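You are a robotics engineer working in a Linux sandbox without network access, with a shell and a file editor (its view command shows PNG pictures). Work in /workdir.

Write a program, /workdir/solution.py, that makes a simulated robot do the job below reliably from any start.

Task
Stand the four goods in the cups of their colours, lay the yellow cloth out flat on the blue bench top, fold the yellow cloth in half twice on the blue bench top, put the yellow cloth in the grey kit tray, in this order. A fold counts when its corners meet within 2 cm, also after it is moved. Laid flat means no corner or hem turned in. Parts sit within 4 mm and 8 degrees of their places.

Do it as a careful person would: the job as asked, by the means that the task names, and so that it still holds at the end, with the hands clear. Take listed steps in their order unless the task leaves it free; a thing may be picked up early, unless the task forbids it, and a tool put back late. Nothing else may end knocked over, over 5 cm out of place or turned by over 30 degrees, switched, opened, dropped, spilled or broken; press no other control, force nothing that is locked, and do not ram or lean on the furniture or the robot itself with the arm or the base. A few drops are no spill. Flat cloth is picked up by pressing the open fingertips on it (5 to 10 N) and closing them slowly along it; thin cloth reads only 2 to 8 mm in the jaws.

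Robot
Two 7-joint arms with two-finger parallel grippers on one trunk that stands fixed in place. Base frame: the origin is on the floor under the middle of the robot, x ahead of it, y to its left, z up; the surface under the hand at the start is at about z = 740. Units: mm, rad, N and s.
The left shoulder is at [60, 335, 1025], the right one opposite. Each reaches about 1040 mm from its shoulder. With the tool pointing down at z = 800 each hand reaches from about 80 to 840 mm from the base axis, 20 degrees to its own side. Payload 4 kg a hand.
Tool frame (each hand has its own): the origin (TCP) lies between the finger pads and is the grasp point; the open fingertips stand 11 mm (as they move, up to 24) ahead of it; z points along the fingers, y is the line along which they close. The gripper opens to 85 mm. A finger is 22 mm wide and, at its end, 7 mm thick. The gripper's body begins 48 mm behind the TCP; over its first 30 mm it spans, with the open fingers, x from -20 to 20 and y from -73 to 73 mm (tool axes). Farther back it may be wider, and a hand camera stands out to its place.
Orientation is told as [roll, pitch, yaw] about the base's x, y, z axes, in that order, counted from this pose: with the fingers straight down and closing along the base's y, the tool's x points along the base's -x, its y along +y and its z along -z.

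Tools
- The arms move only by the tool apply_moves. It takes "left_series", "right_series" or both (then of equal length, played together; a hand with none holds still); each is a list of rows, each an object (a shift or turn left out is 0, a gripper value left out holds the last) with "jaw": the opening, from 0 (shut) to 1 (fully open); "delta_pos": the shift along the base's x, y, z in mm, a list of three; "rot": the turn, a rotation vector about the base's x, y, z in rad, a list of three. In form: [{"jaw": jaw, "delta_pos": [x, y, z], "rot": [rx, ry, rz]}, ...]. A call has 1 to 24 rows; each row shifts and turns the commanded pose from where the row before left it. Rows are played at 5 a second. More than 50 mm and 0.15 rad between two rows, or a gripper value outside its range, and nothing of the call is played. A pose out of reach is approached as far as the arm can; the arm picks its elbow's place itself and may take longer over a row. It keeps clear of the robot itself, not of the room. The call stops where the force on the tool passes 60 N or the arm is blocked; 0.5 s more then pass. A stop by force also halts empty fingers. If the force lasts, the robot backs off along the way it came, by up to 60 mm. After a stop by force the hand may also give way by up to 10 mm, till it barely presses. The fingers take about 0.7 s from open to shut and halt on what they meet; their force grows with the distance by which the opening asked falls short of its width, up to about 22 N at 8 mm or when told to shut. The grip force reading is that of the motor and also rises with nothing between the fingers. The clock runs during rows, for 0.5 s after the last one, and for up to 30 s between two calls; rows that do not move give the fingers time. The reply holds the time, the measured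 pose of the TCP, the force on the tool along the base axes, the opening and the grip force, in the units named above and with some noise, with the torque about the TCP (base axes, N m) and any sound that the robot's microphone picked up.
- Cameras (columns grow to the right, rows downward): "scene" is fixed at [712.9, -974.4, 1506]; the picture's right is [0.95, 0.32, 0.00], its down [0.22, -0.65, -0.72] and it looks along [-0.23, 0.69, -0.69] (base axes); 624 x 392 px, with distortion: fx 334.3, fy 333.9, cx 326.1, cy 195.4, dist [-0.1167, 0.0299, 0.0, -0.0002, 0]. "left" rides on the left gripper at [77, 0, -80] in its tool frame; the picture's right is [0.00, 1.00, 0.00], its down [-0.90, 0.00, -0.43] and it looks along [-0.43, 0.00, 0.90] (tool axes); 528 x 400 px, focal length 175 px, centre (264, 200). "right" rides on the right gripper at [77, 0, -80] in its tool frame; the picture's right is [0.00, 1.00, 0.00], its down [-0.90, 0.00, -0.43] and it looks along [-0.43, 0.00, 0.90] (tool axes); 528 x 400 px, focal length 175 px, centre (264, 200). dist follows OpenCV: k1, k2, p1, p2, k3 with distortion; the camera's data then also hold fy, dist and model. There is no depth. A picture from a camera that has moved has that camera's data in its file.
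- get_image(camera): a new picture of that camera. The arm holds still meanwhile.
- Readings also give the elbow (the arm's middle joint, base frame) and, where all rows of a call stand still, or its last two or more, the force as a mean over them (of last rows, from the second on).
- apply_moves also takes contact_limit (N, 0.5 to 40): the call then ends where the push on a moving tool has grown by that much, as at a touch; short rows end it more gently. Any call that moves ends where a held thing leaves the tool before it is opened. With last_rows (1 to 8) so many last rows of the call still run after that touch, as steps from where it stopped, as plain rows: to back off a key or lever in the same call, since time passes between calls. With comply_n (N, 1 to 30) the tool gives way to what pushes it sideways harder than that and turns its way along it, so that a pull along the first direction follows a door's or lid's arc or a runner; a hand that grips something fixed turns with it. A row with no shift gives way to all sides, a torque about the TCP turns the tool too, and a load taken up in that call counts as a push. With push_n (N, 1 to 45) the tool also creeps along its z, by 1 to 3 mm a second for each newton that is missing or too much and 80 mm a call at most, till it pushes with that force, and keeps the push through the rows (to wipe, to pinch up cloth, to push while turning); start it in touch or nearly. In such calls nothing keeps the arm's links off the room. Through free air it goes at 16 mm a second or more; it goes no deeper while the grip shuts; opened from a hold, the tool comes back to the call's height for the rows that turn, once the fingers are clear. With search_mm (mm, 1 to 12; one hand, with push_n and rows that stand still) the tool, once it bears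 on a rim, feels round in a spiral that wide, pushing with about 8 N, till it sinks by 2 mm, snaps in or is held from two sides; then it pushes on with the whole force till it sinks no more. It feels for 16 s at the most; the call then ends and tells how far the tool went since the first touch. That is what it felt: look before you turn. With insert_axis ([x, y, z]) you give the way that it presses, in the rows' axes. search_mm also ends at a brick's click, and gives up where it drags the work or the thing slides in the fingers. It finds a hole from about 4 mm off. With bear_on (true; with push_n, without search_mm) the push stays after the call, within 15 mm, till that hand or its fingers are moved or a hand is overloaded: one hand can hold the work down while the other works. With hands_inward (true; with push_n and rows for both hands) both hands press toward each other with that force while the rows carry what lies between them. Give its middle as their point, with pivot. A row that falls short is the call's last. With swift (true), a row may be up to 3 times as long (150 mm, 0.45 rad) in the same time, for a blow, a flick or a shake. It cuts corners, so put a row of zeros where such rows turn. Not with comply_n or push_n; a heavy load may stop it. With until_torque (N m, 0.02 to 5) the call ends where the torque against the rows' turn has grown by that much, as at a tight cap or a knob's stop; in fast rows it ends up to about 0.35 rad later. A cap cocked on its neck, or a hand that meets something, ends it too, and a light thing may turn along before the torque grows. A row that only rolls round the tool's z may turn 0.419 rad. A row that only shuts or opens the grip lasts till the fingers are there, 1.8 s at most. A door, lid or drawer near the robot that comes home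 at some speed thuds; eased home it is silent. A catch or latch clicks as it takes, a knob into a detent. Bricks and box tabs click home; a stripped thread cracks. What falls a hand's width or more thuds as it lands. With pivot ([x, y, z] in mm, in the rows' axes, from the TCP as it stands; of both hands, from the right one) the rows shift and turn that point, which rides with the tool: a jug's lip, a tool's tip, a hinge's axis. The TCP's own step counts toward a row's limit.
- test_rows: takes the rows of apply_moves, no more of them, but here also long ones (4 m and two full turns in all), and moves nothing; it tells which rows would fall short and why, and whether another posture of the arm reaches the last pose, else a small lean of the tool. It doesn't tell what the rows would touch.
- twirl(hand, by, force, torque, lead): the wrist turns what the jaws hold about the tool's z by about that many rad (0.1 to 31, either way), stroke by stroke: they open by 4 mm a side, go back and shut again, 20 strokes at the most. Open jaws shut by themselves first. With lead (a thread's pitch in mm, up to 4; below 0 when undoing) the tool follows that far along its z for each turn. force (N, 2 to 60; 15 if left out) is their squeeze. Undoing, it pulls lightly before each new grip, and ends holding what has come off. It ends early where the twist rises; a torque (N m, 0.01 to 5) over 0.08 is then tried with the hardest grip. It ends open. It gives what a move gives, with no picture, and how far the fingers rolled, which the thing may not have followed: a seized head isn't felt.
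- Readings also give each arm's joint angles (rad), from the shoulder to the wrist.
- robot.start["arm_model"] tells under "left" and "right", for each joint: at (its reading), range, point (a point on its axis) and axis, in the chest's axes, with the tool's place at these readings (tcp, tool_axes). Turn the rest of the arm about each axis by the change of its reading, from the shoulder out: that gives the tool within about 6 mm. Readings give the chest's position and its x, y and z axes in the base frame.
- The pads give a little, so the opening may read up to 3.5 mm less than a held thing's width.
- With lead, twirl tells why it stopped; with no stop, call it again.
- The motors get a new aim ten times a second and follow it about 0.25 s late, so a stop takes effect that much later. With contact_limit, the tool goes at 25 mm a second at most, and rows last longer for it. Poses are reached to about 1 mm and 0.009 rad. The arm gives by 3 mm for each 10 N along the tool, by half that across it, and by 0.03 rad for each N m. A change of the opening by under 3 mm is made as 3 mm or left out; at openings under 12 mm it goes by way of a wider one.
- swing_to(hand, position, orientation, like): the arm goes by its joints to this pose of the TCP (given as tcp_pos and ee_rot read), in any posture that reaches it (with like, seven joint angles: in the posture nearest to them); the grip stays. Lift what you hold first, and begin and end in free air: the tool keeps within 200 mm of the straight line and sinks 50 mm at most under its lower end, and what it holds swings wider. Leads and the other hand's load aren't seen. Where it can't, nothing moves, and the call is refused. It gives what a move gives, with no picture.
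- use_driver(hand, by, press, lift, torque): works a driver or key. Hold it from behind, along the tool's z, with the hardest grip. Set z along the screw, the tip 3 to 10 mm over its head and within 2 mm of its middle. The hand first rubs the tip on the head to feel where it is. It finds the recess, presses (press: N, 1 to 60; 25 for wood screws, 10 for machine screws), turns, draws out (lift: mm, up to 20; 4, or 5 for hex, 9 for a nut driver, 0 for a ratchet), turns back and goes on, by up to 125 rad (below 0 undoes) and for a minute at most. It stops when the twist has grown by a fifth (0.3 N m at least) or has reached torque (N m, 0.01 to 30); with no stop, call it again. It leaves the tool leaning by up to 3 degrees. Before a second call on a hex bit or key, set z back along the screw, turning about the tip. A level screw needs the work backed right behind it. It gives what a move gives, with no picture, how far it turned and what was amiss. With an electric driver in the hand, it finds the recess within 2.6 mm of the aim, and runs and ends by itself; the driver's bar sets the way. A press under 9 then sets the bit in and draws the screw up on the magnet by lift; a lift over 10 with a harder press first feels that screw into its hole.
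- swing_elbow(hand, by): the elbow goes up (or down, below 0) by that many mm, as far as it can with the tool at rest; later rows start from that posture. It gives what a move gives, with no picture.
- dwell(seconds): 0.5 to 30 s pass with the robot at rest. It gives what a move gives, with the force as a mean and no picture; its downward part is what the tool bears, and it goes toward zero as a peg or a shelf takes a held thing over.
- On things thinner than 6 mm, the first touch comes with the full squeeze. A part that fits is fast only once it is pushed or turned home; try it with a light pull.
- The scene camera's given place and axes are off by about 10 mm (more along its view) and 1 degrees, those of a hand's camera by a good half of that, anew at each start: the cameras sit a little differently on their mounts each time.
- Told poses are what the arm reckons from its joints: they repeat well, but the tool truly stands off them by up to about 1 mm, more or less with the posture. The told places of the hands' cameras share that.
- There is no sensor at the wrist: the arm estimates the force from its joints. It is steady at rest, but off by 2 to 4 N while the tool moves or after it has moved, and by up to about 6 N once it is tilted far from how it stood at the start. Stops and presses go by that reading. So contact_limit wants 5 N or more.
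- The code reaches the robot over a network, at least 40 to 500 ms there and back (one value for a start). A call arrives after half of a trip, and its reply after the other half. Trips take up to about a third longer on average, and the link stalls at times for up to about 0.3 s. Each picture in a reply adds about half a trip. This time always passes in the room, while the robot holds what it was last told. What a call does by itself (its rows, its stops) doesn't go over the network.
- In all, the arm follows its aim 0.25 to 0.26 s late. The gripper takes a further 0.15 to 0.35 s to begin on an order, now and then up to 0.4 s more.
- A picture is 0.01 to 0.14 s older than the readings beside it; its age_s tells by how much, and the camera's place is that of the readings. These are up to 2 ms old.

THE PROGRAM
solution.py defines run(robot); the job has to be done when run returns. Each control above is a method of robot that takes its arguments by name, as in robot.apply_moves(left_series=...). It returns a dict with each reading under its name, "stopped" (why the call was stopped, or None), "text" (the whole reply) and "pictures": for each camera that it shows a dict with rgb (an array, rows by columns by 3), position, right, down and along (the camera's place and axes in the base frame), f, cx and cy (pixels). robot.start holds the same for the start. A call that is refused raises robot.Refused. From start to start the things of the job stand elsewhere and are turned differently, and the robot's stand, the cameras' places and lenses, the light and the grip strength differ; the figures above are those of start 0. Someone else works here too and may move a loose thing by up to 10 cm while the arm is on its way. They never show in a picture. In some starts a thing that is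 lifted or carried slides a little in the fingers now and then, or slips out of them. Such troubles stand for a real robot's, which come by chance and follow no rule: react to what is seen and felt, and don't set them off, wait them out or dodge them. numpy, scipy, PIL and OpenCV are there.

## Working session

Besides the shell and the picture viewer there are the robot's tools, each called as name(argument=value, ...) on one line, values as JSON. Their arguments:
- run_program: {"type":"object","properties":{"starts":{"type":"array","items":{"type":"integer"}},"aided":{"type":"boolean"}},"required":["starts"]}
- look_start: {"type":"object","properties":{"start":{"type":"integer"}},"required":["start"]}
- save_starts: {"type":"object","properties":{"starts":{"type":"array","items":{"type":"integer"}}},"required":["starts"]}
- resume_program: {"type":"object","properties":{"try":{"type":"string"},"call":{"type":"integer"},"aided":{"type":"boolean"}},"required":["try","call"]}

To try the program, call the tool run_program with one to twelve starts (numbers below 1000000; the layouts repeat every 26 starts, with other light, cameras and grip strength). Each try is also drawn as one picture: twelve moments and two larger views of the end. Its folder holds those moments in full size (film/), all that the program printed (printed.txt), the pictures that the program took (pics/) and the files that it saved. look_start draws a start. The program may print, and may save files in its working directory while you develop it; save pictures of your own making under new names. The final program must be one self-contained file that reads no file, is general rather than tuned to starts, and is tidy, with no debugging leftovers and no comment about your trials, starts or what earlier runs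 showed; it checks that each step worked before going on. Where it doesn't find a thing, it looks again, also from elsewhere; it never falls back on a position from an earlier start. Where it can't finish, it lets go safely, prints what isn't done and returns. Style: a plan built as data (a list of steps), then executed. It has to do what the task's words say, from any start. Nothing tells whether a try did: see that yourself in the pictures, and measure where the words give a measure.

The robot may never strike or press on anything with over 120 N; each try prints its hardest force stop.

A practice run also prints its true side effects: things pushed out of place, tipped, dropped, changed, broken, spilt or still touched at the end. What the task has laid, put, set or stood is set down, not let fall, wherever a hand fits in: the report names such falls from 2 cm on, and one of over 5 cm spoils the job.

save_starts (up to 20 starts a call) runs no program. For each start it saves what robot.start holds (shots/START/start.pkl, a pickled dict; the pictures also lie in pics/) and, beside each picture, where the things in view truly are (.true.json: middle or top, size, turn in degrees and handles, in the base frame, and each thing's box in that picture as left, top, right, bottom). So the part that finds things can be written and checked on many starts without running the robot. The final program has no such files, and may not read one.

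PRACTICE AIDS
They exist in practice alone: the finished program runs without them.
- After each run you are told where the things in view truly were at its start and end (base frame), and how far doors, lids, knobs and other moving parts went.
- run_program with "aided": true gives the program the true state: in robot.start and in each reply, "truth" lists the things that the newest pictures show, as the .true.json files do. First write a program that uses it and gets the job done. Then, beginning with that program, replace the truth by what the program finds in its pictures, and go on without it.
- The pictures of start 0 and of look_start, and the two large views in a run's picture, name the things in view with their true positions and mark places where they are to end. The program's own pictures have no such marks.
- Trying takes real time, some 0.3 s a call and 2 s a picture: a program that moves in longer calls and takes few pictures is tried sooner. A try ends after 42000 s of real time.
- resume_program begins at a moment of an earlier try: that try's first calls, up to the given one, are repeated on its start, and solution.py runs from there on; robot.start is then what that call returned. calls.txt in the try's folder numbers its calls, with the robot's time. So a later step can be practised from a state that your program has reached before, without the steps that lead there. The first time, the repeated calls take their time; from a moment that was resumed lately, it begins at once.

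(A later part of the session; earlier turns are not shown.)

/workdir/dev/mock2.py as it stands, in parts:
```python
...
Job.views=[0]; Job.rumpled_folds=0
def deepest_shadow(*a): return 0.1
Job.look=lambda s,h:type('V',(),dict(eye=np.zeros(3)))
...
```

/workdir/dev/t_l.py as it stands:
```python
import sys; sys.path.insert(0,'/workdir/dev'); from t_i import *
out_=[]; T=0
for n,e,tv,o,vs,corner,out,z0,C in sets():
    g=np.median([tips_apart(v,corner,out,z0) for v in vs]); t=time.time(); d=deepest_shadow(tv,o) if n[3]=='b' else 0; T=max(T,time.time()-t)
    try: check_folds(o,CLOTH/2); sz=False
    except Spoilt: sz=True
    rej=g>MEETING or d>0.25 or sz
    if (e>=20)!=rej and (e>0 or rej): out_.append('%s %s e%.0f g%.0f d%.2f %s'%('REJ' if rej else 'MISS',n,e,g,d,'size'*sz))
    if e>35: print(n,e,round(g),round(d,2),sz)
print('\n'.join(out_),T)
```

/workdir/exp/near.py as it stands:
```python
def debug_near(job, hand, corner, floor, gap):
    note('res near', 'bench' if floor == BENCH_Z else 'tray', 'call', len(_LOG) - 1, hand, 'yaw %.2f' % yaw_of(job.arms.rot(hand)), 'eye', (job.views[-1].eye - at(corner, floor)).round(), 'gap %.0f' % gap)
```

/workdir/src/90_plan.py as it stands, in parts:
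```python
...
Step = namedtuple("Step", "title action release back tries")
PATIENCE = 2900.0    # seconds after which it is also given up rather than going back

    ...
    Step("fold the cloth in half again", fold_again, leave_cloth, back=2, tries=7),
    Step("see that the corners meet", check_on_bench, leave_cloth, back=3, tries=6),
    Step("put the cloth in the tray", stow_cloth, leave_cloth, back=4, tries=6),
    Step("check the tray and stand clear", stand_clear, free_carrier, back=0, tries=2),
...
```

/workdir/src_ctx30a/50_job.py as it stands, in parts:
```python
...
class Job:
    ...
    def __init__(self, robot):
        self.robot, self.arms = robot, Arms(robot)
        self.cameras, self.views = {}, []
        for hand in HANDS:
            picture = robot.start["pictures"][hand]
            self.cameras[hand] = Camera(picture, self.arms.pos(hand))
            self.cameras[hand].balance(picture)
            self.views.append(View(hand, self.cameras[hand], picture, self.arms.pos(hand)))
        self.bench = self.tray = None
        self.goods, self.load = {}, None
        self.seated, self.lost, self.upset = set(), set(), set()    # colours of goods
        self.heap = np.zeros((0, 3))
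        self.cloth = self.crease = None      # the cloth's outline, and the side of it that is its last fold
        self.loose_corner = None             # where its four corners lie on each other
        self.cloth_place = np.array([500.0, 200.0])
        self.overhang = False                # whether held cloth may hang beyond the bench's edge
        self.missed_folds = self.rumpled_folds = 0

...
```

```bash
cd /workdir; sed -i 's/self.missed_folds = self.rumpled_folds = 0/self.missed_folds = 0/' src/50_job.py; sed -i 's/back=3, tries=6/back=3, tries=7/; s/back=4, tries=6/back=4, tries=7/' src/90_plan.py; sed -n 26,80p dev/mock2.py | cut -c1-220; cat dev/final.py | head -40
```

```text
            z=[c.frames(s.q[hand]+k*n)[0][3][2] for k in (0,1,-1)]; k=np.argmax(z)
            if k==0: break
            s.q[hand]=s.q[hand]+n*(0,1,-1)[k]
        s.settle(hand); return s.read()
    def swing_to(s,hand,**k):
        print(' SWING',hand,end=''); s.q[hand]=s.c[hand].at.copy(); s.p[hand]=s.c[hand].tcp+[0,0,1025]; s.r[hand]=np.array(MODEL[hand]['tool_axes']).T; return s.read()
    def apply_moves(s,**k):
        n=len(k.get('left_series') or k['right_series']); assert n<=24
        for i in range(n):
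            s.rows+=1
            for h in HANDS:
                if h+'_series' in k:
                    row=k[h+'_series'][i]; assert norm(row['delta_pos'])<=50 and norm(row['rot'])<=0.15
                    s.p[h]=s.p[h]+row['delta_pos']; s.r[h]=turn(row['rot'])@s.r[h]; s.w[h]=row.get('jaw',s.w[h]/85)*85
                    s.q[h]=s.c[h].after(s.q[h],row); s.settle(h)
                a=posture(h,s.p[h],s.r[h]); q=s.q[h]; lim=np.minimum(q-s.c[h].ranges[:,0],s.c[h].ranges[:,1]-q)
                for key,v in (('span',735-a.span),('j%d'%(lim.argmin()+1),100*lim.min()+8),('q2',100*q[1]+12),('q6',100*q[5]-10),('wall',job.bench.left-s.c[h].frames(q)[0][3][1]-55),('low',hand_corners(Pose(s.p[h],s.r[h]
            g=arm_gap({h:Pose(s.p[h],s.r[h]) for h in HANDS})
            if g<s.worst.get('gap',999): s.GP=(s.p['left'].round(),s.p['right'].round())
            s.worst['gap']=min(s.worst.get('gap',999),arm_gap({h:Pose(s.p[h],s.r[h]) for h in HANDS}))
        return s.read()

def report(label):
    W={k:round(float(v)) for k,v in rob.worst.items() if v<(-35 if k=='rlow' else -8 if k=='llow' else 0 if k[1:]=='span' else 8 if k=='gap' else 15)}
    if W: print(' ',label,W,rob.GP if rob.worst.get('gap',99)<8 else '',end='')
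    rob.worst.clear(); rob.swings=0
def debug(*a): pass
def note(*a): pass
def debug_tell(job,label,*a):
    if label=="stowed": debug_look(job,"",label)
def tips_apart(*a): return 0
def debug_near(job,hand,corner,floor,gap): print(' %s%.1f/%d'%(hand[0],wrap(yaw_of(job.arms.rot(hand))),(job.arms.pos(hand)+job.arms.rot(hand)@CAMERA_PLACE)[2]-floor),end=''); report('N')
def debug_look(job,h,label):
    report(label)
    if os.environ.get('Q'): print(label,rob.q['left'][3:].round(2),rob.q['right'][3:].round(2))
C={}
_slide=plan_slide
def plan_slide(job,goals,angle):
    t=time.time(); g,path=_slide(job,goals,angle); C['c']=g-3*unit(g-C['c']); C['d']=along(heading(C['d'])+angle+0.02)
    if os.environ.get('Q'): print('slide',list(path[0]),g.round(),round(angle,2),max(slant(p) for q in path for p in q.values()),round(time.time()-t,2))
    return g,path
import time
_pa=press_along
def press_along(job,path):
    _pa(job,path)
    if job.arms.pos('right')[2]<800 and 'right' not in path[0]: C['c']=C['c']+0.9*(path[-1]['left'].pos-path[0]['left'].pos)[:2]
def trace_cloth(view,level=0): return rect(C['c'],C['d'],157,C['l']),True
_leave=slip_out
def slip_out(job):
    _leave(job)
    if C['l']>200: a=-across(C['d']); C.update(c=C['c']+79*a,d=-a,l=157)
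    else: C.update(c=job.tray.point(CLOTH_BAY,0),d=along(job.tray.yaw))
def debug(*a):
    if a[0]=='stow': print(' stow',str(a[1]).replace(' ',''),round(a[2]),end='')
    if a[0]=='awayx': print(' [%.1f %.2f %d %d]'%(a[1],max(a[2]),a[3],a[4]),end='')
# build the final solution.py: no hook, no debug calls
import glob,re,ast,sys
text='\n\n\n'.join(open(f).read().strip('\n') for f in sorted(glob.glob('/workdir/src/*.py')))+'\n'
text=re.sub(r'(?m)^ +debug\w*\(.*\)\n','',text)
text=text.replace('def look_at_cloth(job, label="seen")','def look_at_cloth(job)')
text=re.sub(r'look_at_cloth\(job, "\w+"\)','look_at_cloth(job)',text)
text=text.replace('def note(*words):\n    """Tell how the job is going."""\n    print(*words)\n\n\n','')
text=re.sub(r'(?m)^( +)note\(',r'\1print(',text)
assert not re.search(r'debug|VAR|truth|\bnote\(',text)
tree=ast.parse(text)
names=[n.id for n in ast.walk(tree) if isinstance(n,ast.Name) and isinstance(n.ctx,ast.Load)]+[n.attr for n in ast.walk(tree) if isinstance(n,ast.Attribute) and isinstance(n.ctx,ast.Load)]
for n in ast.walk(tree):
    if isinstance(n,(ast.FunctionDef,ast.ClassDef)) and n.name not in names and not n.name.startswith('__') and n.name!='run': print('unused',n.name)
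    if isinstance(n,ast.Name) and isinstance(n.ctx,ast.Store) and n.id not in names and n.id!='_': print('unused name',n.id)
    if isinstance(n,ast.Attribute) and isinstance(n.ctx,ast.Store) and n.attr not in names: print('unused attr',n.attr)
    if isinstance(n,ast.FunctionDef):
        loads={m.id for m in ast.walk(n) if isinstance(m,ast.Name) and isinstance(m.ctx,ast.Load)}
        for v in {a.arg for a in n.args.args}|{m.id for m in ast.walk(n) if isinstance(m,ast.Name) and isinstance(m.ctx,ast.Store)}:
            if v not in loads and v not in('_','self'): print('unused local',n.name,v)
open(sys.argv[1] if sys.argv[1:] else '/workdir/solution.py','w').write(text)
L=text.split('\n'); print(len(L),'lines;',*['%d over %d;'%(sum(len(l)>w for l in L),w) for w in (120,125,130)])
```

```bash
cd /workdir; sed -n '81,$p' dev/mock2.py | cut -c1-200 | head -30; sed -i 's/^def press_along(job,path):/def press_along(job,path,*a):/; s/    _pa(job,path)$/    _pa(job,path,*a)/; s/deepest_shadow/shaded_area/' dev/mock2.py; sed -i 's/deepest_shadow/shaded_area/; s/d>0.25/d>300/' dev/t_l.py; dev/build.sh exp/dbg.py exp/near.py >/dev/null; sed 's/+0.9\*(path/+0.4*(path/' dev/mock2.py > /tmp/mock3.py; (timeout 40 python3 -u /tmp/mock3.py 2>&1 | cut -c1-260 | head -14 > /tmp/m.txt &  python3 dev/t_l.py; wait); cat /tmp/m.txt; python3 dev/final.py
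```

```text
_oh=open_hands
def open_hands(job,*a):
    if len(a[0])==1: print(' %s%.2f'%(list(a[0])[0][0],slant(job.pose(list(a[0])[0]))),end=''); return _oh(job,*a)
    print(' end lean %.2f clear %d'%(slant(job.pose('left')),clearance(job,[job.pose(h)._replace(jaw=24.,pos=job.pose(h).pos+[14,0,0]) for h in HANDS])),end=''); _oh(job,*a); C.update(c=job.tray.point
_tc=take_crease
def take_crease(job,sheet):
    r=_tc(job,sheet); print(' y0 %d lean %.2f'%(sheet.near_open[1],slant(job.pose('left'))),end=''); return r
def find_tray(job): job.look_from('right',viewpoint('right',job.tray.point(53,0),1000,facing('right',job.tray.point(53,0),0.3),0.1))
Job.views=[0]; Job.rumpled_folds=0
def deepest_shadow(*a): return 0.1
Job.look=lambda s,h:type('V',(),dict(eye=np.zeros(3)))
for b,t in sorted(set(pickle.load(open('/workdir/dev/layouts.pkl','rb')))):
    rob=R(); job=Job.__new__(Job); job.robot=rob; job.arms=Arms(rob); job.bench=Bench(*b); job.arms.side_wall=b[3]
    job.goods={}; job.seated=set(GOODS); job.lost=set(); job.load=None; job.overhang=False; set_tray(job,Tray(*t))
    C.update(c=np.array([b[0]+95,max(t[1]+108+190,0) if t[2]==0 else 230.]),d=along(0.0),l=315); job.crease=C['d']; job.cloth_place=C['c']
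    print(int(b[0]),int(b[3]),end=''); look_at_cloth(job); rob.worst.clear(); rob.swings=0
    if os.environ.get('M'):
        _t=trace_cloth; c=np.array([b[0]+(172 if os.environ['M']=='e' else 230),t[1]+108+(260 if os.environ['M']=='e' else 195) if t[2]==0 else 240.]); job.cloth_place=c
        trace_cloth=lambda *a:(rect(job.cloth_place,along(0.1),315,315),True); shortfall=lambda job,k:12.0; debug_stroke=lambda *a:None
        look_at_cloth(job); open_corner(job,np.array([-1.0,-1.0])); print(' moved',(job.cloth.middle-c).round(),end=''); report('M')
        trace_cloth=_t; print(); continue
    if os.environ.get('H'):
        _t=trace_cloth; c=np.array([b[0]+205,max(t[1]+108+200,0) if t[2]==0 else 240.]); trace_cloth=lambda *a:(rect(c,along(0.1),315,315),True)
        for k in range(4): look_at_cloth(job); unhook(job,k)
        trace_cloth=_t; print(); continue
    try: fold_again(job); report('F'); check_on_bench(job); stow_cloth(job); job.shift(PARKED); report('S')
    except Trouble as e: print('TROUBLE',e,end='')
    print()
170t509 37.26929030716845 39 0 False
176t345 45.2658811910251 13 0 True
197b549 40 28 52.0 False
197t606 42 13 0 False
202b1742 40 29 736.0 False
202t1792 49.5 20 0 False
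REJ 135t509 e19 g18 d0.00 
MISS 179t376 e22 g17 d0.00 
MISS 180b429 e21 g7 d0.00 
MISS 183b473 e21 g8 d0.00 
MISS 184b305 e20 g13 d0.00 
REJ 195b490 e-1 g20 d0.00 
REJ 197b306 e-1 g18 d0.00 
MISS 197t606 e42 g13 d0.00 
REJ 199t400 e-1 g19 d0.00 
REJ 201t588 e-1 g24 d0.00 
REJ 202t469 e-1 g18 d0.00 
REJ 202t1180 e-1 g34 d0.00 
REJ 206b815 e-1 g21 d68.00 
REJ 208b313 e-1 g19 d0.00 
REJ 210t487 e-1 g18 d0.00 
REJ 210b872 e-1 g24 d0.00 
REJ 212b409 e-1 g18 d0.00 
REJ 212b572 e-1 g12 d452.00 
REJ 212t915 e-1 g23 d0.00 
REJ 218b522 e-1 g26 d652.00 
REJ 218b749 e-1 g18 d52.00 
REJ 218b956 e-1 g25 d0.00 
REJ 218b1186 e-1 g2 d456.00 
REJ 218t1534 e-1 g27 d0.00  0.08045840263366699
216 544  pinched {'lj4': 15}  y0 231 lean 0.24  out {'rj5': 15}  r-0.1/68 r-0.1/68 r-0.1/68 y0 183 lean 0.24 stow (16,(0.7,0.3)) -21 r2.5/88 r2.5/80 r2.5/68
216 544 y0 201 lean 0.24 r-0.1/68 r-0.1/68 r-0.1/68 y0 183 lean 0.24 stow (8,(0.55,0.9)) -10  over {'rj4': 11}  r2.4/68 r2.4/72 r2.4/76
266 494 y0 171 lean 0.16 r-0.1/68 r-0.1/68 r-0.1/68  under {'rj4': 14}  y0 133 lean 0.12 stow (16,(0.55,0.9)) 8  stowed {'lj7': 12}  r2.4/68 r2.4/72 r2.4/76
266 544 y0 171 lean 0.16 r-0.1/68 r-0.1/68 r-0.1/68 y0 173 lean 0.16 stow (8,(0.55,0.9)) 3 r2.4/68 r2.4/72 r2.4/76
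316 494 y0 111 lean 0.04 l0.9/68 l0.9/68 l0.9/68 y0 113 lean 0.08 stow (16,(0.55,0.9)) 0  up {'lj7': 5}   stowed {'lj7': 2}  r2.4/68 r2.4/72 r2.4/76
316 544 y0 111 lean 0.04 l0.9/68 l0.9/68 l0.9/68 y0 113 lean 0.08 stow (8,(0.55,0.9)) 17 r2.4/68 r2.4/72 r2.4/76
316 644 y0 141 lean 0.08 l0.9/68 l0.9/68 l0.9/68 y0 113 lean 0.08 stow (8,(0.55,0.9)) 12 r2.4/68 r2.4/72 r2.4/76
366 494 y0 1 lean 0.00
2925 lines; 0 over 120; 0 over 125; 0 over 130;
```

```bash
cd /workdir; sed -i 's/^PATIENCE = 2900.0/PATIENCE = 3000.0/' src/90_plan.py; python3 dev/final.py; python3 -c "import solution; print(solution.PATIENCE, len(solution.PLAN))"; grep -c -E "open\(|debug|truth" solution.py; cp solution.py solution_run111.py; cp -r src src_ctx30
```

```text
2925 lines; 0 over 120; 0 over 125; 0 over 130;
3000.0 8
0
```

run_program(starts=[214,215,216,217,219,220,221,222,223,224])

```text
start 214: the program ran to its end; ended at 640 s after 317 calls; force stops 0; side effects: none; picture: runs/111_start214/film.png
truly, at the start (base frame, mm): teal spray bottle middle [492.0, -139.0, 794.0], turned -84.0 degrees; orange keyboard brush middle [713.0, -96.0, 779.0], turned 71.0 degrees; red air blower middle [514.0, -10.0, 796.0], turned 30.0 degrees; purple swab tube middle [562.0, -79.0, 786.0], turned -69.0 degrees; yellow cloth middle [478.0, 134.0, 766.0], its own corners [[439.0, 101.0, 741.0], [524.0, 48.0, 743.0], [441.0, 47.0, 766.0], [475.0, 258.0, 741.0]], 19% lying open; blue bench top top [555.0, -5.0, 740.0], turned -90.0 degrees; grey kit tray top [429.0, -295.0, 744.0], turned -90.0 degrees; grey kit tray middle [465.0, -295.0, 755.0], turned -90.0 degrees
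truly, at the end (base frame, mm): teal spray bottle middle [572.0, -216.0, 798.0], turned -95.0 degrees; orange keyboard brush middle [571.0, -266.0, 783.0], turned 60.0 degrees; red air blower middle [572.0, -319.0, 800.0], turned -4.0 degrees; purple swab tube middle [571.0, -376.0, 790.0], turned -135.0 degrees; yellow cloth middle [444.0, -298.0, 750.0], its own corners [[507.0, -373.0, 753.0], [511.0, -368.0, 745.0], [509.0, -377.0, 747.0], [507.0, -379.0, 748.0]], 26% lying open; blue bench top top [555.0, -5.0, 740.0], turned -90.0 degrees; grey kit tray top [429.0, -295.0, 744.0], turned -90.0 degrees; grey kit tray middle [465.0, -295.0, 755.0], turned -90.0 degrees; red scrap tray middle [535.0, -770.0, 754.0], turned -90.0 degrees
Done: find the bench and the tray (at 15 s).
Done: stand the four goods in their cups (at 160 s).
Done: lay the cloth out flat (at 340 s).
Done: fold the cloth in half (at 370 s).
Done: fold the cloth in half again (at 481 s).
The corners appear 8 mm apart.
Done: see that the corners meet (at 514 s).
The corners appear 7 mm apart.
Done: put the cloth in the tray (at 627 s).
Done: check the tray and stand clear (at 640 s).

start 215: the program ran to its end; ended at 2001 s after 1012 calls; force stops 0; side effects: none; picture: runs/111_start215/film.png
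truly, at the start (base frame, mm): teal spray bottle middle [861.0, -47.0, 794.0], turned 50.0 degrees; orange keyboard brush middle [562.0, 117.0, 779.0], turned 131.0 degrees; red air blower middle [713.0, 16.0, 796.0], turned 170.0 degrees; purple swab tube middle [619.0, 79.0, 786.0], turned -39.0 degrees; yellow cloth middle [659.0, 336.0, 764.0], its own corners [[606.0, 317.0, 741.0], [676.0, 259.0, 741.0], [599.0, 291.0, 755.0], [711.0, 452.0, 741.0]], 19% lying open; blue bench top top [705.0, 95.0, 740.0], turned -90.0 degrees; grey kit tray top [579.0, -195.0, 744.0], turned -90.0 degrees; grey kit tray middle [615.0, -195.0, 755.0], turned -90.0 degrees
truly, at the end (base frame, mm): teal spray bottle middle [721.0, -115.0, 798.0], turned 95.0 degrees; orange keyboard brush middle [720.0, -167.0, 783.0], turned 103.0 degrees; red air blower middle [722.0, -219.0, 800.0], turned -174.0 degrees; purple swab tube middle [721.0, -277.0, 790.0], turned -36.0 degrees; yellow cloth middle [589.0, -204.0, 748.0], its own corners [[664.0, -276.0, 749.0], [662.0, -268.0, 760.0], [662.0, -278.0, 745.0], [663.0, -279.0, 748.0]], 25% lying open; blue bench top top [705.0, 95.0, 740.0], turned -90.0 degrees; grey kit tray top [579.0, -195.0, 744.0], turned -90.0 degrees; grey kit tray middle [615.0, -195.0, 755.0], turned -90.0 degrees; red scrap tray middle [685.0, -670.0, 754.0], turned -90.0 degrees
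Done: find the bench and the tray (at 16 s).
Done: stand the four goods in their cups (at 154 s).
The cloth needs another try: the cloth slipped out of the fingers.
Done: lay the cloth out flat (at 1736 s).
Done: fold the cloth in half (at 1764 s).
Done: fold the cloth in half again (at 1859 s).
The corners appear 7 mm apart.
Done: see that the corners meet (at 1886 s).
The corners appear 17 mm apart.
Done: put the cloth in the tray (at 1985 s).
Done: check the tray and stand clear (at 2001 s).

start 216: the program ran to its end; ended at 2201 s after 917 calls; force stops 0; side effects: none; picture: runs/111_start216/film.png
truly, at the start (base frame, mm): teal spray bottle middle [716.0, -56.0, 794.0], turned 64.0 degrees; orange keyboard brush middle [436.0, -91.0, 779.0], turned 45.0 degrees; red air blower middle [586.0, -94.0, 796.0], turned 13.0 degrees; purple swab tube middle [507.0, -74.0, 786.0], turned -93.0 degrees; yellow cloth middle [658.0, 193.0, 761.0], its own corners [[617.0, 186.0, 741.0], [704.0, 122.0, 741.0], [680.0, 87.0, 785.0], [694.0, 327.0, 742.0]], 22% lying open; blue bench top top [655.0, -5.0, 740.0], turned -90.0 degrees; grey kit tray top [529.0, -295.0, 744.0], turned -90.0 degrees; grey kit tray middle [565.0, -295.0, 755.0], turned -90.0 degrees
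truly, at the end (base frame, mm): teal spray bottle middle [671.0, -216.0, 798.0], turned -108.0 degrees; orange keyboard brush middle [672.0, -266.0, 783.0], turned -2.0 degrees; red air blower middle [671.0, -320.0, 800.0], turned 1.0 degrees; purple swab tube middle [672.0, -376.0, 790.0], turned -128.0 degrees; yellow cloth middle [541.0, -298.0, 749.0], its own corners [[618.0, -373.0, 749.0], [620.0, -362.0, 750.0], [612.0, -370.0, 752.0], [616.0, -369.0, 750.0]], 26% lying open; blue bench top top [655.0, -5.0, 740.0], turned -90.0 degrees; grey kit tray top [529.0, -295.0, 744.0], turned -90.0 degrees; grey kit tray middle [565.0, -295.0, 755.0], turned -90.0 degrees; red scrap tray middle [635.0, -770.0, 754.0], turned -90.0 degrees
Done: find the bench and the tray (at 19 s).
Done: stand the four goods in their cups (at 209 s).
Done: lay the cloth out flat (at 1888 s).
Done: fold the cloth in half (at 1920 s).
Done: fold the cloth in half again (at 2028 s).
The corners appear 10 mm apart.
Done: see that the corners meet (at 2060 s).
The corners appear 8 mm apart.
Done: put the cloth in the tray (at 2180 s).
Done: check the tray and stand clear (at 2200 s).

start 217: the program ran to its end; ended at 794 s after 477 calls; force stops 0; side effects: none; picture: runs/111_start217/film.png
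truly, at the start (base frame, mm): teal spray bottle middle [551.0, -169.0, 794.0], turned -104.0 degrees; orange keyboard brush middle [537.0, -71.0, 779.0], turned 157.0 degrees; red air blower middle [753.0, -196.0, 796.0], turned 167.0 degrees; purple swab tube middle [441.0, -121.0, 786.0], turned 91.0 degrees; yellow cloth middle [497.0, 89.0, 765.0], its own corners [[461.0, 82.0, 741.0], [534.0, 7.0, 741.0], [455.0, 29.0, 787.0], [540.0, 208.0, 750.0]], 19% lying open; blue bench top top [555.0, -55.0, 740.0], turned -90.0 degrees; grey kit tray top [429.0, -345.0, 744.0], turned -90.0 degrees; grey kit tray middle [465.0, -345.0, 755.0], turned -90.0 degrees
truly, at the end (base frame, mm): teal spray bottle middle [572.0, -250.0, 798.0], turned -105.0 degrees; orange keyboard brush middle [575.0, -301.0, 783.0], turned 133.0 degrees; red air blower middle [576.0, -354.0, 800.0], turned 62.0 degrees; purple swab tube middle [579.0, -410.0, 790.0], turned 53.0 degrees; yellow cloth middle [444.0, -334.0, 748.0], its own corners [[518.0, -407.0, 753.0], [516.0, -407.0, 752.0], [520.0, -411.0, 748.0], [508.0, -392.0, 745.0]], 26% lying open; blue bench top top [555.0, -55.0, 740.0], turned -90.0 degrees; grey kit tray top [434.0, -335.0, 744.0], turned -88.0 degrees; grey kit tray middle [470.0, -333.0, 755.0], turned -88.0 degrees; red scrap tray middle [535.0, -820.0, 754.0], turned -90.0 degrees
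Done: find the bench and the tray (at 16 s).
The air blower needs another try: stopped in row 4 (right hand): the held thing left the tool; the commanded pose is now the measured one.
The air blower needs another try: it slid in the fingers.
The air blower needs another try: it slipped out of the fingers.
Done: stand the four goods in their cups (at 395 s).
Done: lay the cloth out flat (at 507 s).
Done: fold the cloth in half (at 535 s).
Done: fold the cloth in half again (at 642 s).
The corners appear 16 mm apart.
Done: see that the corners meet (at 675 s).
The corners appear 8 mm apart.
Done: put the cloth in the tray (at 781 s).
Done: check the tray and stand clear (at 794 s).

start 219: the program ran to its end; ended at 3681 s after 1633 calls; force stops 0; side effects: none; picture: runs/111_start219/film.png
truly, at the start (base frame, mm): teal spray bottle middle [747.0, -89.0, 794.0], turned -22.0 degrees; orange keyboard brush middle [711.0, 30.0, 779.0], turned -175.0 degrees; red air blower middle [868.0, -184.0, 796.0], turned -43.0 degrees; purple swab tube middle [563.0, 39.0, 786.0], turned -96.0 degrees; yellow cloth middle [686.0, 147.0, 763.0], its own corners [[636.0, 131.0, 741.0], [686.0, 51.0, 741.0], [615.0, 101.0, 763.0], [767.0, 224.0, 741.0]], 18% lying open; blue bench top top [705.0, -5.0, 740.0], turned -90.0 degrees; grey kit tray top [579.0, -295.0, 744.0], turned -90.0 degrees; grey kit tray middle [615.0, -295.0, 755.0], turned -90.0 degrees
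truly, at the end (base frame, mm): teal spray bottle middle [721.0, -217.0, 798.0], turned 180.0 degrees; orange keyboard brush middle [722.0, -265.0, 783.0], turned -152.0 degrees; red air blower middle [722.0, -319.0, 800.0], turned -97.0 degrees; purple swab tube middle [722.0, -376.0, 790.0], turned -136.0 degrees; yellow cloth middle [522.0, 42.0, 746.0], its own corners [[422.0, -5.0, 749.0], [429.0, 8.0, 743.0], [434.0, -8.0, 741.0], [430.0, 8.0, 751.0]], 26% lying open; blue bench top top [705.0, -5.0, 740.0], turned -90.0 degrees; grey kit tray top [579.0, -295.0, 744.0], turned -90.0 degrees; grey kit tray middle [615.0, -295.0, 755.0], turned -90.0 degrees; red scrap tray middle [685.0, -770.0, 754.0], turned -90.0 degrees
Done: find the bench and the tray (at 18 s).
Done: stand the four goods in their cups (at 193 s).
Done: lay the cloth out flat (at 730 s).
Done: fold the cloth in half (at 760 s).
Done: fold the cloth in half again (at 853 s).
The corners appear 1 mm apart.
Done: see that the corners meet (at 882 s).
Could not put the cloth in the tray: the folds are uneven.
Done: lay the cloth out flat (at 1438 s).
Done: fold the cloth in half (at 1467 s).
Done: fold the cloth in half again (at 1562 s).
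The corners appear 27 mm apart.
Could not see that the corners meet: the corners do not meet.
Done: lay the cloth out flat (at 3520 s).
Done: fold the cloth in half (at 3550 s).
Done: fold the cloth in half again (at 3643 s).
The corners appear 20 mm apart.
Could not see that the corners meet: the corners do not meet.
Not done: see that the corners meet; put the cloth in the tray; check the tray and stand clear.

start 220: the program ran to its end; ended at 635 s after 356 calls; force stops 0; side effects: none; picture: runs/111_start220/film.png
truly, at the start (base frame, mm): teal spray bottle middle [655.0, 109.0, 794.0], turned -40.0 degrees; orange keyboard brush middle [593.0, -32.0, 779.0], turned 96.0 degrees; red air blower middle [764.0, -57.0, 796.0], turned 41.0 degrees; purple swab tube middle [395.0, -7.0, 786.0], turned 70.0 degrees; yellow cloth middle [595.0, 271.0, 760.0], its own corners [[552.0, 288.0, 741.0], [593.0, 195.0, 741.0], [553.0, 233.0, 779.0], [686.0, 379.0, 744.0]], 22% lying open; blue bench top top [605.0, 95.0, 740.0], turned -90.0 degrees; grey kit tray top [479.0, -195.0, 744.0], turned -90.0 degrees; grey kit tray middle [515.0, -195.0, 755.0], turned -90.0 degrees
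truly, at the end (base frame, mm): teal spray bottle middle [621.0, -115.0, 798.0], turned 145.0 degrees; orange keyboard brush middle [622.0, -167.0, 783.0], turned 83.0 degrees; red air blower middle [622.0, -220.0, 800.0], turned -129.0 degrees; purple swab tube middle [621.0, -276.0, 790.0], turned 20.0 degrees; yellow cloth middle [489.0, -198.0, 748.0], its own corners [[563.0, -265.0, 752.0], [560.0, -277.0, 745.0], [568.0, -272.0, 745.0], [563.0, -265.0, 754.0]], 26% lying open; blue bench top top [605.0, 95.0, 740.0], turned -90.0 degrees; grey kit tray top [479.0, -195.0, 744.0], turned -90.0 degrees; red scrap tray middle [585.0, -670.0, 754.0], turned -90.0 degrees; grey kit tray middle [515.0, -195.0, 755.0], turned -90.0 degrees
Done: find the bench and the tray (at 15 s).
Done: stand the four goods in their cups (at 196 s).
Done: lay the cloth out flat (at 349 s).
Done: fold the cloth in half (at 378 s).
Done: fold the cloth in half again (at 479 s).
The corners appear 13 mm apart.
Done: see that the corners meet (at 506 s).
The corners appear 15 mm apart.
Done: put the cloth in the tray (at 620 s).
Done: check the tray and stand clear (at 635 s).

start 221: the program ran to its end; ended at 3175 s after 1318 calls; force stops 0; side effects: none; picture: runs/111_start221/film.png
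truly, at the start (base frame, mm): teal spray bottle middle [686.0, -132.0, 794.0], turned 143.0 degrees; orange keyboard brush middle [529.0, -163.0, 779.0], turned -151.0 degrees; red air blower middle [427.0, -151.0, 796.0], turned 132.0 degrees; purple swab tube middle [617.0, -141.0, 786.0], turned 125.0 degrees; yellow cloth middle [583.0, 131.0, 760.0], its own corners [[540.0, 103.0, 741.0], [613.0, 41.0, 741.0], [538.0, 77.0, 781.0], [644.0, 225.0, 744.0]], 21% lying open; blue bench top top [655.0, -55.0, 740.0], turned -90.0 degrees; grey kit tray top [529.0, -345.0, 744.0], turned -90.0 degrees; grey kit tray middle [565.0, -345.0, 755.0], turned -90.0 degrees
truly, at the end (base frame, mm): teal spray bottle middle [671.0, -266.0, 798.0], turned 131.0 degrees; orange keyboard brush middle [671.0, -316.0, 783.0], turned -157.0 degrees; red air blower middle [671.0, -368.0, 800.0], turned -101.0 degrees; purple swab tube middle [671.0, -427.0, 790.0], turned 64.0 degrees; yellow cloth middle [474.0, 39.0, 746.0], its own corners [[382.0, -3.0, 744.0], [376.0, 6.0, 741.0], [378.0, -4.0, 757.0], [388.0, -8.0, 757.0]], 25% lying open; blue bench top top [655.0, -55.0, 740.0], turned -90.0 degrees; grey kit tray top [529.0, -345.0, 744.0], turned -90.0 degrees; grey kit tray middle [565.0, -345.0, 755.0], turned -90.0 degrees
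Done: find the bench and the tray (at 20 s).
Done: stand the four goods in their cups (at 224 s).
Done: lay the cloth out flat (at 401 s).
Done: fold the cloth in half (at 434 s).
Done: fold the cloth in half again (at 538 s).
The corners appear 14 mm apart.
Done: see that the corners meet (at 572 s).
The corners appear 18 mm apart.
Could not put the cloth in the tray: the corners do not meet.
Done: lay the cloth out flat (at 1194 s).
Done: fold the cloth in half (at 1226 s).
Done: fold the cloth in half again (at 1337 s).
The corners appear 14 mm apart.
Done: see that the corners meet (at 1370 s).
Could not put the cloth in the tray: the folds are uneven.
Done: lay the cloth out flat (at 2453 s).
Done: fold the cloth in half (at 2483 s).
Could not fold the cloth in half again: stopped in row 11 (left hand): the held thing left the tool; the commanded pose is now the measured one.
Could not fold the cloth in half again: the folds are uneven.
Done: lay the cloth out flat (at 2981 s).
Done: fold the cloth in half (at 3017 s).
Done: fold the cloth in half again (at 3130 s).
The corners appear 24 mm apart.
Could not see that the corners meet: the corners do not meet.
Not done: see that the corners meet; put the cloth in the tray; check the tray and stand clear.

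start 222: the program ran to its end; ended at 1335 s after 601 calls; force stops 0; side effects: none; picture: runs/111_start222/film.png
truly, at the start (base frame, mm): teal spray bottle middle [811.0, -53.0, 794.0], turned 133.0 degrees; orange keyboard brush middle [524.0, -102.0, 779.0], turned 43.0 degrees; red air blower middle [426.0, 30.0, 796.0], turned -60.0 degrees; purple swab tube middle [660.0, -46.0, 786.0], turned 167.0 degrees; yellow cloth middle [527.0, 192.0, 759.0], its own corners [[497.0, 177.0, 741.0], [581.0, 122.0, 741.0], [487.0, 145.0, 772.0], [559.0, 321.0, 744.0]], 22% lying open; blue bench top top [655.0, -5.0, 740.0], turned -90.0 degrees; grey kit tray top [529.0, -295.0, 744.0], turned -90.0 degrees; grey kit tray middle [565.0, -295.0, 755.0], turned -90.0 degrees
truly, at the end (base frame, mm): teal spray bottle middle [672.0, -216.0, 798.0], turned -177.0 degrees; orange keyboard brush middle [671.0, -266.0, 783.0], turned 23.0 degrees; red air blower middle [671.0, -320.0, 800.0], turned -92.0 degrees; purple swab tube middle [671.0, -376.0, 790.0], turned 137.0 degrees; yellow cloth middle [540.0, -292.0, 748.0], its own corners [[613.0, -360.0, 756.0], [615.0, -367.0, 745.0], [619.0, -362.0, 746.0], [610.0, -356.0, 756.0]], 26% lying open; blue bench top top [655.0, -5.0, 740.0], turned -90.0 degrees; grey kit tray top [529.0, -295.0, 744.0], turned -90.0 degrees; grey kit tray middle [565.0, -295.0, 755.0], turned -90.0 degrees; red scrap tray middle [635.0, -770.0, 754.0], turned -90.0 degrees
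Done: find the bench and the tray (at 17 s).
The spray bottle needs another try: stopped in row 3 (right hand): the held thing left the tool; the commanded pose is now the measured one.
Done: stand the four goods in their cups (at 284 s).
Done: lay the cloth out flat (at 464 s).
Done: fold the cloth in half (at 495 s).
Done: fold the cloth in half again (at 602 s).
The corners appear 12 mm apart.
Done: see that the corners meet (at 635 s).
The corners appear 20 mm apart.
Could not put the cloth in the tray: the corners do not meet.
Done: lay the cloth out flat (at 1024 s).
Done: fold the cloth in half (at 1055 s).
Done: fold the cloth in half again (at 1161 s).
The corners appear 6 mm apart.
Done: see that the corners meet (at 1194 s).
The corners appear 16 mm apart.
Done: put the cloth in the tray (at 1313 s).
Done: check the tray and stand clear (at 1335 s).

start 223: the program ran to its end; ended at 719 s after 390 calls; force stops 0; side effects: none; picture: runs/111_start223/film.png
truly, at the start (base frame, mm): teal spray bottle middle [746.0, -191.0, 794.0], turned 146.0 degrees; orange keyboard brush middle [544.0, -49.0, 779.0], turned 50.0 degrees; red air blower middle [670.0, -112.0, 796.0], turned 5.0 degrees; purple swab tube middle [431.0, -112.0, 786.0], turned -174.0 degrees; yellow cloth middle [556.0, 253.0, 764.0], its own corners [[506.0, 234.0, 742.0], [565.0, 178.0, 741.0], [491.0, 220.0, 760.0], [631.0, 355.0, 741.0]], 20% lying open; blue bench top top [605.0, -5.0, 740.0], turned -90.0 degrees; grey kit tray top [479.0, -295.0, 744.0], turned -90.0 degrees; grey kit tray middle [515.0, -295.0, 755.0], turned -90.0 degrees
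truly, at the end (base frame, mm): teal spray bottle middle [621.0, -216.0, 798.0], turned -14.0 degrees; orange keyboard brush middle [622.0, -266.0, 783.0], turned 29.0 degrees; red air blower middle [622.0, -320.0, 800.0], turned -4.0 degrees; purple swab tube middle [621.0, -376.0, 790.0], turned 172.0 degrees; yellow cloth middle [489.0, -296.0, 748.0], its own corners [[559.0, -371.0, 753.0], [563.0, -373.0, 750.0], [565.0, -368.0, 745.0], [559.0, -367.0, 755.0]], 27% lying open; blue bench top top [605.0, -5.0, 740.0], turned -90.0 degrees; grey kit tray top [479.0, -295.0, 744.0], turned -90.0 degrees; grey kit tray middle [515.0, -295.0, 755.0], turned -90.0 degrees; red scrap tray middle [585.0, -770.0, 754.0], turned -90.0 degrees
Done: find the bench and the tray (at 15 s).
The swab tube needs another try: it slid in the fingers.
Done: stand the four goods in their cups (at 239 s).
Done: lay the cloth out flat (at 434 s).
Done: fold the cloth in half (at 462 s).
Done: fold the cloth in half again (at 564 s).
The corners appear 4 mm apart.
Done: see that the corners meet (at 597 s).
The corners appear 9 mm apart.
Done: put the cloth in the tray (at 704 s).
Done: check the tray and stand clear (at 719 s).

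start 224: the program ran to its end; ended at 2549 s after 1163 calls; force stops 0; side effects: none; picture: runs/111_start224/film.png
truly, at the start (base frame, mm): teal spray bottle middle [603.0, -130.0, 794.0], turned 12.0 degrees; orange keyboard brush middle [453.0, -68.0, 779.0], turned 108.0 degrees; red air blower middle [515.0, -25.0, 796.0], turned 63.0 degrees; purple swab tube middle [290.0, -95.0, 786.0], turned -126.0 degrees; yellow cloth middle [408.0, 183.0, 764.0], its own corners [[361.0, 175.0, 741.0], [419.0, 99.0, 741.0], [348.0, 143.0, 758.0], [491.0, 298.0, 742.0]], 21% lying open; blue bench top top [505.0, -5.0, 740.0], turned -90.0 degrees; grey kit tray top [379.0, -295.0, 744.0], turned -90.0 degrees; grey kit tray middle [415.0, -295.0, 755.0], turned -90.0 degrees
truly, at the end (base frame, mm): teal spray bottle middle [521.0, -216.0, 798.0], turned 5.0 degrees; orange keyboard brush middle [522.0, -267.0, 783.0], turned 47.0 degrees; red air blower middle [521.0, -321.0, 800.0], turned -163.0 degrees; purple swab tube middle [521.0, -378.0, 790.0], turned -177.0 degrees; yellow cloth middle [389.0, -298.0, 748.0], its own corners [[460.0, -370.0, 757.0], [464.0, -373.0, 746.0], [460.0, -379.0, 748.0], [459.0, -370.0, 751.0]], 26% lying open; blue bench top top [505.0, -5.0, 740.0], turned -90.0 degrees; grey kit tray top [379.0, -295.0, 744.0], turned -90.0 degrees; grey kit tray middle [415.0, -295.0, 755.0], turned -90.0 degrees; red scrap tray middle [485.0, -770.0, 754.0], turned -90.0 degrees
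Done: find the bench and the tray (at 15 s).
The air blower needs another try: stopped in row 5 (right hand): the held thing left the tool; the commanded pose is now the measured one.
Done: stand the four goods in their cups (at 196 s).
Done: lay the cloth out flat (at 369 s).
Done: fold the cloth in half (at 398 s).
Done: fold the cloth in half again (at 509 s).
The corners appear 14 mm apart.
Done: see that the corners meet (at 544 s).
Could not put the cloth in the tray: the folds are uneven.
The cloth needs another try: stopped in row 4 (left hand): the held thing left the tool; the commanded pose is now the measured one.
Done: lay the cloth out flat (at 1058 s).
Done: fold the cloth in half (at 1090 s).
Done: fold the cloth in half again (at 1207 s).
The corners appear 10 mm apart.
Done: see that the corners meet (at 1240 s).
The corners appear 20 mm apart.
Could not put the cloth in the tray: the corners do not meet.
Done: lay the cloth out flat (at 1782 s).
Done: fold the cloth in half (at 1814 s).
Done: fold the cloth in half again (at 1932 s).
The corners appear 12 mm apart.
Could not see that the corners meet: the folded cloth is rumpled.
Done: lay the cloth out flat (at 2238 s).
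Done: fold the cloth in half (at 2270 s).
Done: fold the cloth in half again (at 2389 s).
The corners appear 8 mm apart.
Done: see that the corners meet (at 2420 s).
The corners appear 15 mm apart.
Done: put the cloth in the tray (at 2535 s).
Done: check the tray and stand clear (at 2549 s).
```

```bash
cd /workdir; cat dev/t_seq.py; cat src/73_smooth.py
```

```text
import sys; sys.path.insert(0,'/workdir/dev'); from plain import *
V=plain(sys.argv[1]); ims=[]; a,b=int(sys.argv[2]),int(sys.argv[3]); Z=int(sys.argv[4]) if sys.argv[4:] else 190
for v in V:
    if a<=v.i<=b and v.eye[2]>1000:
        o=trace_cloth(v)[0]
        if o is None: continue
        g=np.linspace(280,-280,Z); G=np.stack(np.meshgrid(g,g,indexing='ij'),-1)+o.middle
        im=cv2.remap(bgr(v),v.project(at(G,742)).astype('float32'),None,cv2.INTER_LINEAR); cv2.putText(im,'%d %.2f'%(v.i,o.spread),(3,12),0,0.42,(255,255,255),1); ims.append(im)
tile(ims,1900//Z)
# ---------------------------------------------------------------- smoothing the cloth with the fingertips

# By how much a corner falls short of a right angle's tip, at most, if it lies flat, and if only its tip stands up.
SHARP, UPRIGHT = 5.0, 7.0


def stroke_poses(hand, way, yaw):
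    """Poses of one orientation with the shut fingertips just above the places along a way."""
    rot = max((reaching(hand, at(xy, BENCH_Z), yaw) for xy in way), key=slant).rot
    return [Pose(at(xy, BENCH_Z + 5) - rot[:, 2] * fingertip(0.0), rot, 0.0) for xy in way]


def stroke_options(job, hand, way):
    """The hand's poses along a way at its three best yaws, as (comfort, poses)."""
    options = []
    for twist in np.arange(8) * np.pi / 4:
        poses = stroke_poses(hand, way, heading(way[-1] - way[0]) + twist)
        comfort = min(30.0, 3 * clearance(job, poses), *(ease(hand, pose.pos, pose.rot) for pose in poses))
        options.append((comfort - 6 * abs(np.cos(twist)) - 25 * slant(poses[0]) - 100 * (comfort < 0), poses))
    return sorted(options, key=lambda option: -option[0])[:3]


def plan_strokes(job, ways):
    """Share two ways out to the hands and turn each hand as suits it best. Returns the comfort and the poses."""
    options = []
    for order in itertools.permutations(ways):
        choices = [stroke_options(job, hand, way) for hand, way in zip(HANDS, order)]
        for (first, left), (second, right) in itertools.product(*choices):
            pairs = [dict(zip(HANDS, poses)) for poses in zip(left, right)]
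            gap = min(map(arm_gap, pairs + [hovering(pairs[0]), hovering(pairs[-1])]))
            options.append((first + second + min(gap, 20) - 100 * (gap < 0), {"left": left, "right": right}))
    return max(options, key=lambda option: option[0])


def start_stroke(job, way, push):
    """Touch the cloth at the start of a way with the shut fingertips of the hand that suits it best. Returns that hand
    and its poses along the way at the height of the touch."""
    comfort, hand, poses = max(((comfort - 20 * arm_cost, hand, poses) for arm_cost, hand in enumerate(HANDS)
                                for comfort, poses in stroke_options(job, hand, way)), key=lambda option: option[0])
    if comfort < -50:
        return None, []
    debug_stroke({hand: poses}, push)
    approach(job, {hand: poses[0]})
    job.go({hand: Pose(), "rows": 3}, push_n=push)
    return hand, [pose._replace(pos=pose.pos + job.arms.pos(hand) - poses[0].pos) for pose in poses]


def end_stroke(job, poses):
    job.go({**{hand: Pose(job.arms.pos(hand) + 40 * UP) for hand in poses}, "step": 20}, hovering(poses))
    look_at_cloth(job)


def tug(job, k):
    """Press a fingertip on the very tip of the cloth's corner k and draw it outward, which opens a pleat behind it."""
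    outline = job.cloth
    outward = unit(outline.frame[k] - outline.middle)
    tip = outline.points[np.argmax(outline.points @ outward)]
    hand, poses = start_stroke(job, [tip - 2 * outward, outline.frame[k] + 14 * outward], 4.0)
    if hand:
        job.go({hand: poses[1], "step": 8}, push_n=4.0)
        end_stroke(job, {hand: poses[1]})


def brush(job, k):
    """Sweep a fingertip outward just above the cloth's corner k, which turns a flap on top of it out,
    and press that flat."""
    corner, gap = job.cloth.frame[k], job.cloth.corner_gaps[k]
    way = [corner + depth * unit(job.cloth.middle - corner) for depth in (2 * gap + 28, 12, 2)]
    hand, poses = start_stroke(job, way, 3.0)
    if hand:
        start, end, tip = (Pose(pose.pos + 3 * UP) for pose in poses)
        job.go({hand: start}, {hand: end, "step": 8})
        job.go({hand: tip, "rows": 4}, push_n=5.0)
        end_stroke(job, {hand: poses[2]})


def plan_unhook(job, hinge, outward, opening):
    """The hand that best pinches a flap at its hinge, and its poses: open, shut, and along an arc over the cloth."""
    def comfort(option):
        hand, poses = option
        room = clearance(job, poses + [Pose(poses[1].pos + at(20 * outward, 0.0), poses[1].rot, 20.0)])
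        return (min(30.0, 6 * room, roll_room(hand, poses), *(ease(hand, pose.pos, pose.rot) for pose in poses))
                - 60 * slant(poses[0]) - 10 * (hand == "right"))

    def poses_for(hand, yaw):
        rot = max((reaching(hand, tip, yaw, level=True) for tip in tips), key=slant).rot
        return [Pose(tip - rot[:, 2] * fingertip(jaw), rot, jaw) for tip, jaw in zip(tips, [opening] + [0.0] * 7)]

    tips = [at(hinge - (opening / 2 - 1) * outward, BENCH_Z + 5)]
    tips += [at(hinge - 55 * (1 - np.cos(angle)) * outward, BENCH_Z + 5 + 48 * np.sin(angle))
             for angle in np.linspace(0, 3.0, 7)]
    yaws = heading(outward) + np.array([np.pi / 2, -np.pi / 2])
    option = max(((hand, poses_for(hand, yaw)) for hand in HANDS for yaw in yaws), key=comfort)
    return option if comfort(option) > -45 else (None, [])


def unhook(job, k):
    """Take the crease out of a small flap on top of the cloth's corner k by bending it the other way: sweep the flap up
    between the fingers, peel the corner back by it, press it down there and lay it out again."""
    outward = unit(job.cloth.frame[k] - job.cloth.middle)
    hinge = job.cloth.frame[k] + ((job.cloth.points - job.cloth.frame[k]) @ outward).max() * outward
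    hand, poses = plan_unhook(job, hinge, outward, norm(job.cloth.frame[k] - hinge) + 16)
    if not hand:
        return
    debug_stroke({hand: poses})
    approach(job, {hand: poses[0]}, {hand: poses[-1]})
    job.go({hand: Pose(), "rows": 5}, push_n=push_reading(job, [hand], 3.0))
    offset = (job.arms.pos(hand)[2] + 2.5 - poses[0].pos[2]) * UP
    start, shut, *arc = (pose._replace(pos=pose.pos + offset) for pose in poses)
    job.go(*({hand: Pose(start.pos + share * (shut.pos - start.pos), None, (1 - share) * start.jaw)}
             for share in np.linspace(0, 1, 5)), {"rows": 4})
    debug_look(job, hand, "hook1")
    job.go(*({hand: pose, "step": 15} for pose in arc))
    job.go({hand: Pose(), "rows": 6}, push_n=push_reading(job, [hand], 6.0))
    job.go(*({hand: pose, "step": 15} for pose in arc[::-1] + [Pose(shut.pos + at(6 * outward, 3.0))]))
    open_hands(job, {hand: 14 * outward}, 20.0)
    look_at_cloth(job)


def corner_spot(outline, k, depth):
    """The place nearest to the frame's corner k that lies this deep inside the outline."""
    corner = outline.frame[k % 4]
    grid = corner + np.stack(np.meshgrid(*[np.arange(-120.0, 121, 3)] * 2), -1).reshape(-1, 2)
    for xy in grid[np.argsort(np.linalg.norm(grid - corner, axis=1))]:
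        if outline.depth(xy) >= depth:
            return xy
    return outline.middle


def plan_tow(job, outline, k):
    """Poses for both hands that draw the cloth away by the corners of side k, or None if there is no room for it."""
    first, second = (corner_spot(outline, k + j, 15.0) for j in (0, 1))
    edge = unit(second - first)
    outward = -across(edge)
    wider = np.clip((CLOTH - 35 - norm(second - first)) / 2, 0, 10) * edge
    for distance in (90.0, 65.0, 40.0):
        if cloth_room(job, outline.frame[[k, (k + 1) % 4]] + distance * outward).min() > -12:
            ways = [[xy, xy + distance / 2 * outward + side * wider, xy + distance * outward + side * wider]
                    for xy, side in ((first, -1), (second, 1))]
            comfort, poses = plan_strokes(job, ways)
            if comfort > -50:
                return poses
    return None


def tow(job, k):
    """Press the shut fingertips on the corners of side k and draw the cloth along, which straightens what trails."""
    arms, poses = job.arms, plan_tow(job, job.cloth, k)
    if not poses:
        return
    debug_stroke(poses)
    approach(job, {hand: path[0] for hand, path in poses.items()})
    job.go({**{hand: Pose() for hand in HANDS}, "rows": 3}, push_n=4.5)
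    shifts = {hand: arms.pos(hand) - path[0].pos for hand, path in poses.items()}
    legs = [{hand: Pose(path[k].pos + shifts[hand]) for hand, path in poses.items()} for k in (1, 2)]
    job.go(*({**leg, "step": 12} for leg in legs), push_n=4.5)
    job.cloth_place = job.cloth.middle + (poses["left"][-1].pos - poses["left"][0].pos)[:2]
    end_stroke(job, {hand: path[-1] for hand, path in poses.items()})


def is_square(outline):
    """Whether the outline is the cloth's whole square, with no hem turned in."""
    debug("square?", outline.spread, outline.sides, outline.corner_gaps, outline.raggedness)
    return (outline.spread > 0.97 and outline.sides.min() > CLOTH - 11
            and outline.raggedness < 5 + 0.7 * outline.corner_gaps.max())


def shortfall(job, k):
    """By how much the cloth's corner k is blunt; unless it plainly is, look at it closely."""
    if job.cloth.corner_gaps[k] > 14:
        return job.cloth.corner_gaps[k]
    xy = np.minimum(job.cloth.frame[k], [job.bench.far - 100, job.bench.left - 170])
    job.shift(with_parked({"left": overhead(xy, 240)}))
    gap = bluntness(job.look("left"), job.cloth, k)
    debug_corner(job, k, gap)
    return gap


def make_room(job, corner):
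    """Tow the cloth away from the tray or from the bench's edge, if it lies too close for work on this corner."""
    if job.tray.distance(corner) < 55:
        tow(job, job.cloth.side_toward(along(np.pi / 2)))
    elif job.cloth.frame[:, 0].min() < job.bench.near + 12:
        tow(job, job.cloth.side_toward(along(0.0)))


def open_corner(job, way):
    """Work on the corner that lies in a direction until it is sharp, repeating a remedy only while things improve.
    Returns by how much it stays blunt."""
    before = {}
    while True:
        k = job.cloth.corner_toward(way)
        gap = shortfall(job, k)
        tip = np.argmax(job.cloth.points @ (job.cloth.frame[k] - job.cloth.middle))
        pointed = minimum_filter1d(job.cloth.angles(10.0), 5, mode="wrap")[tip] < 2.25
        suits = {tug: pointed and unhook not in before, brush: gap > 14, unhook: 6.5 < gap < 24}
        remedy = next((each for each in suits if suits[each] and gap < before.get(each, np.inf) - 2), None)
        if not remedy or not SHARP < gap < 36:
            return gap
        before[remedy] = gap
        make_room(job, job.cloth.frame[k])
        remedy(job, job.cloth.corner_toward(way))


def smooth_cloth(job, direction, tolerance):
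    """Tow the cloth against the direction of its lay, to the sides and forward while that may help, and open its
    corners. Returns the directions of the corners that stay turned in, or None if it needs another lay anyway."""
    for _ in range(2):
        for way, least in zip((-direction, across(direction), -across(direction), direction), (0.72, 0.85, 0.88, 0.9)):
            if is_square(job.cloth) or job.cloth.spread < least:
                break
            k = job.cloth.side_toward(way)
            if job.cloth.corner_gaps[[k, (k + 1) % 4]].max() < 26:
                tow(job, k)
        if job.cloth.spread < 0.91 or job.cloth.corner_gaps.max() > 36:
            return None
        blunt = [way for way in job.cloth.frame - job.cloth.middle if open_corner(job, way) > tolerance]
        if blunt or is_square(job.cloth):
            return blunt
    return None
```

```bash
cd /workdir; python3 dev/t_seq.py 111_start215 0 900
```

```text
(no output)
```

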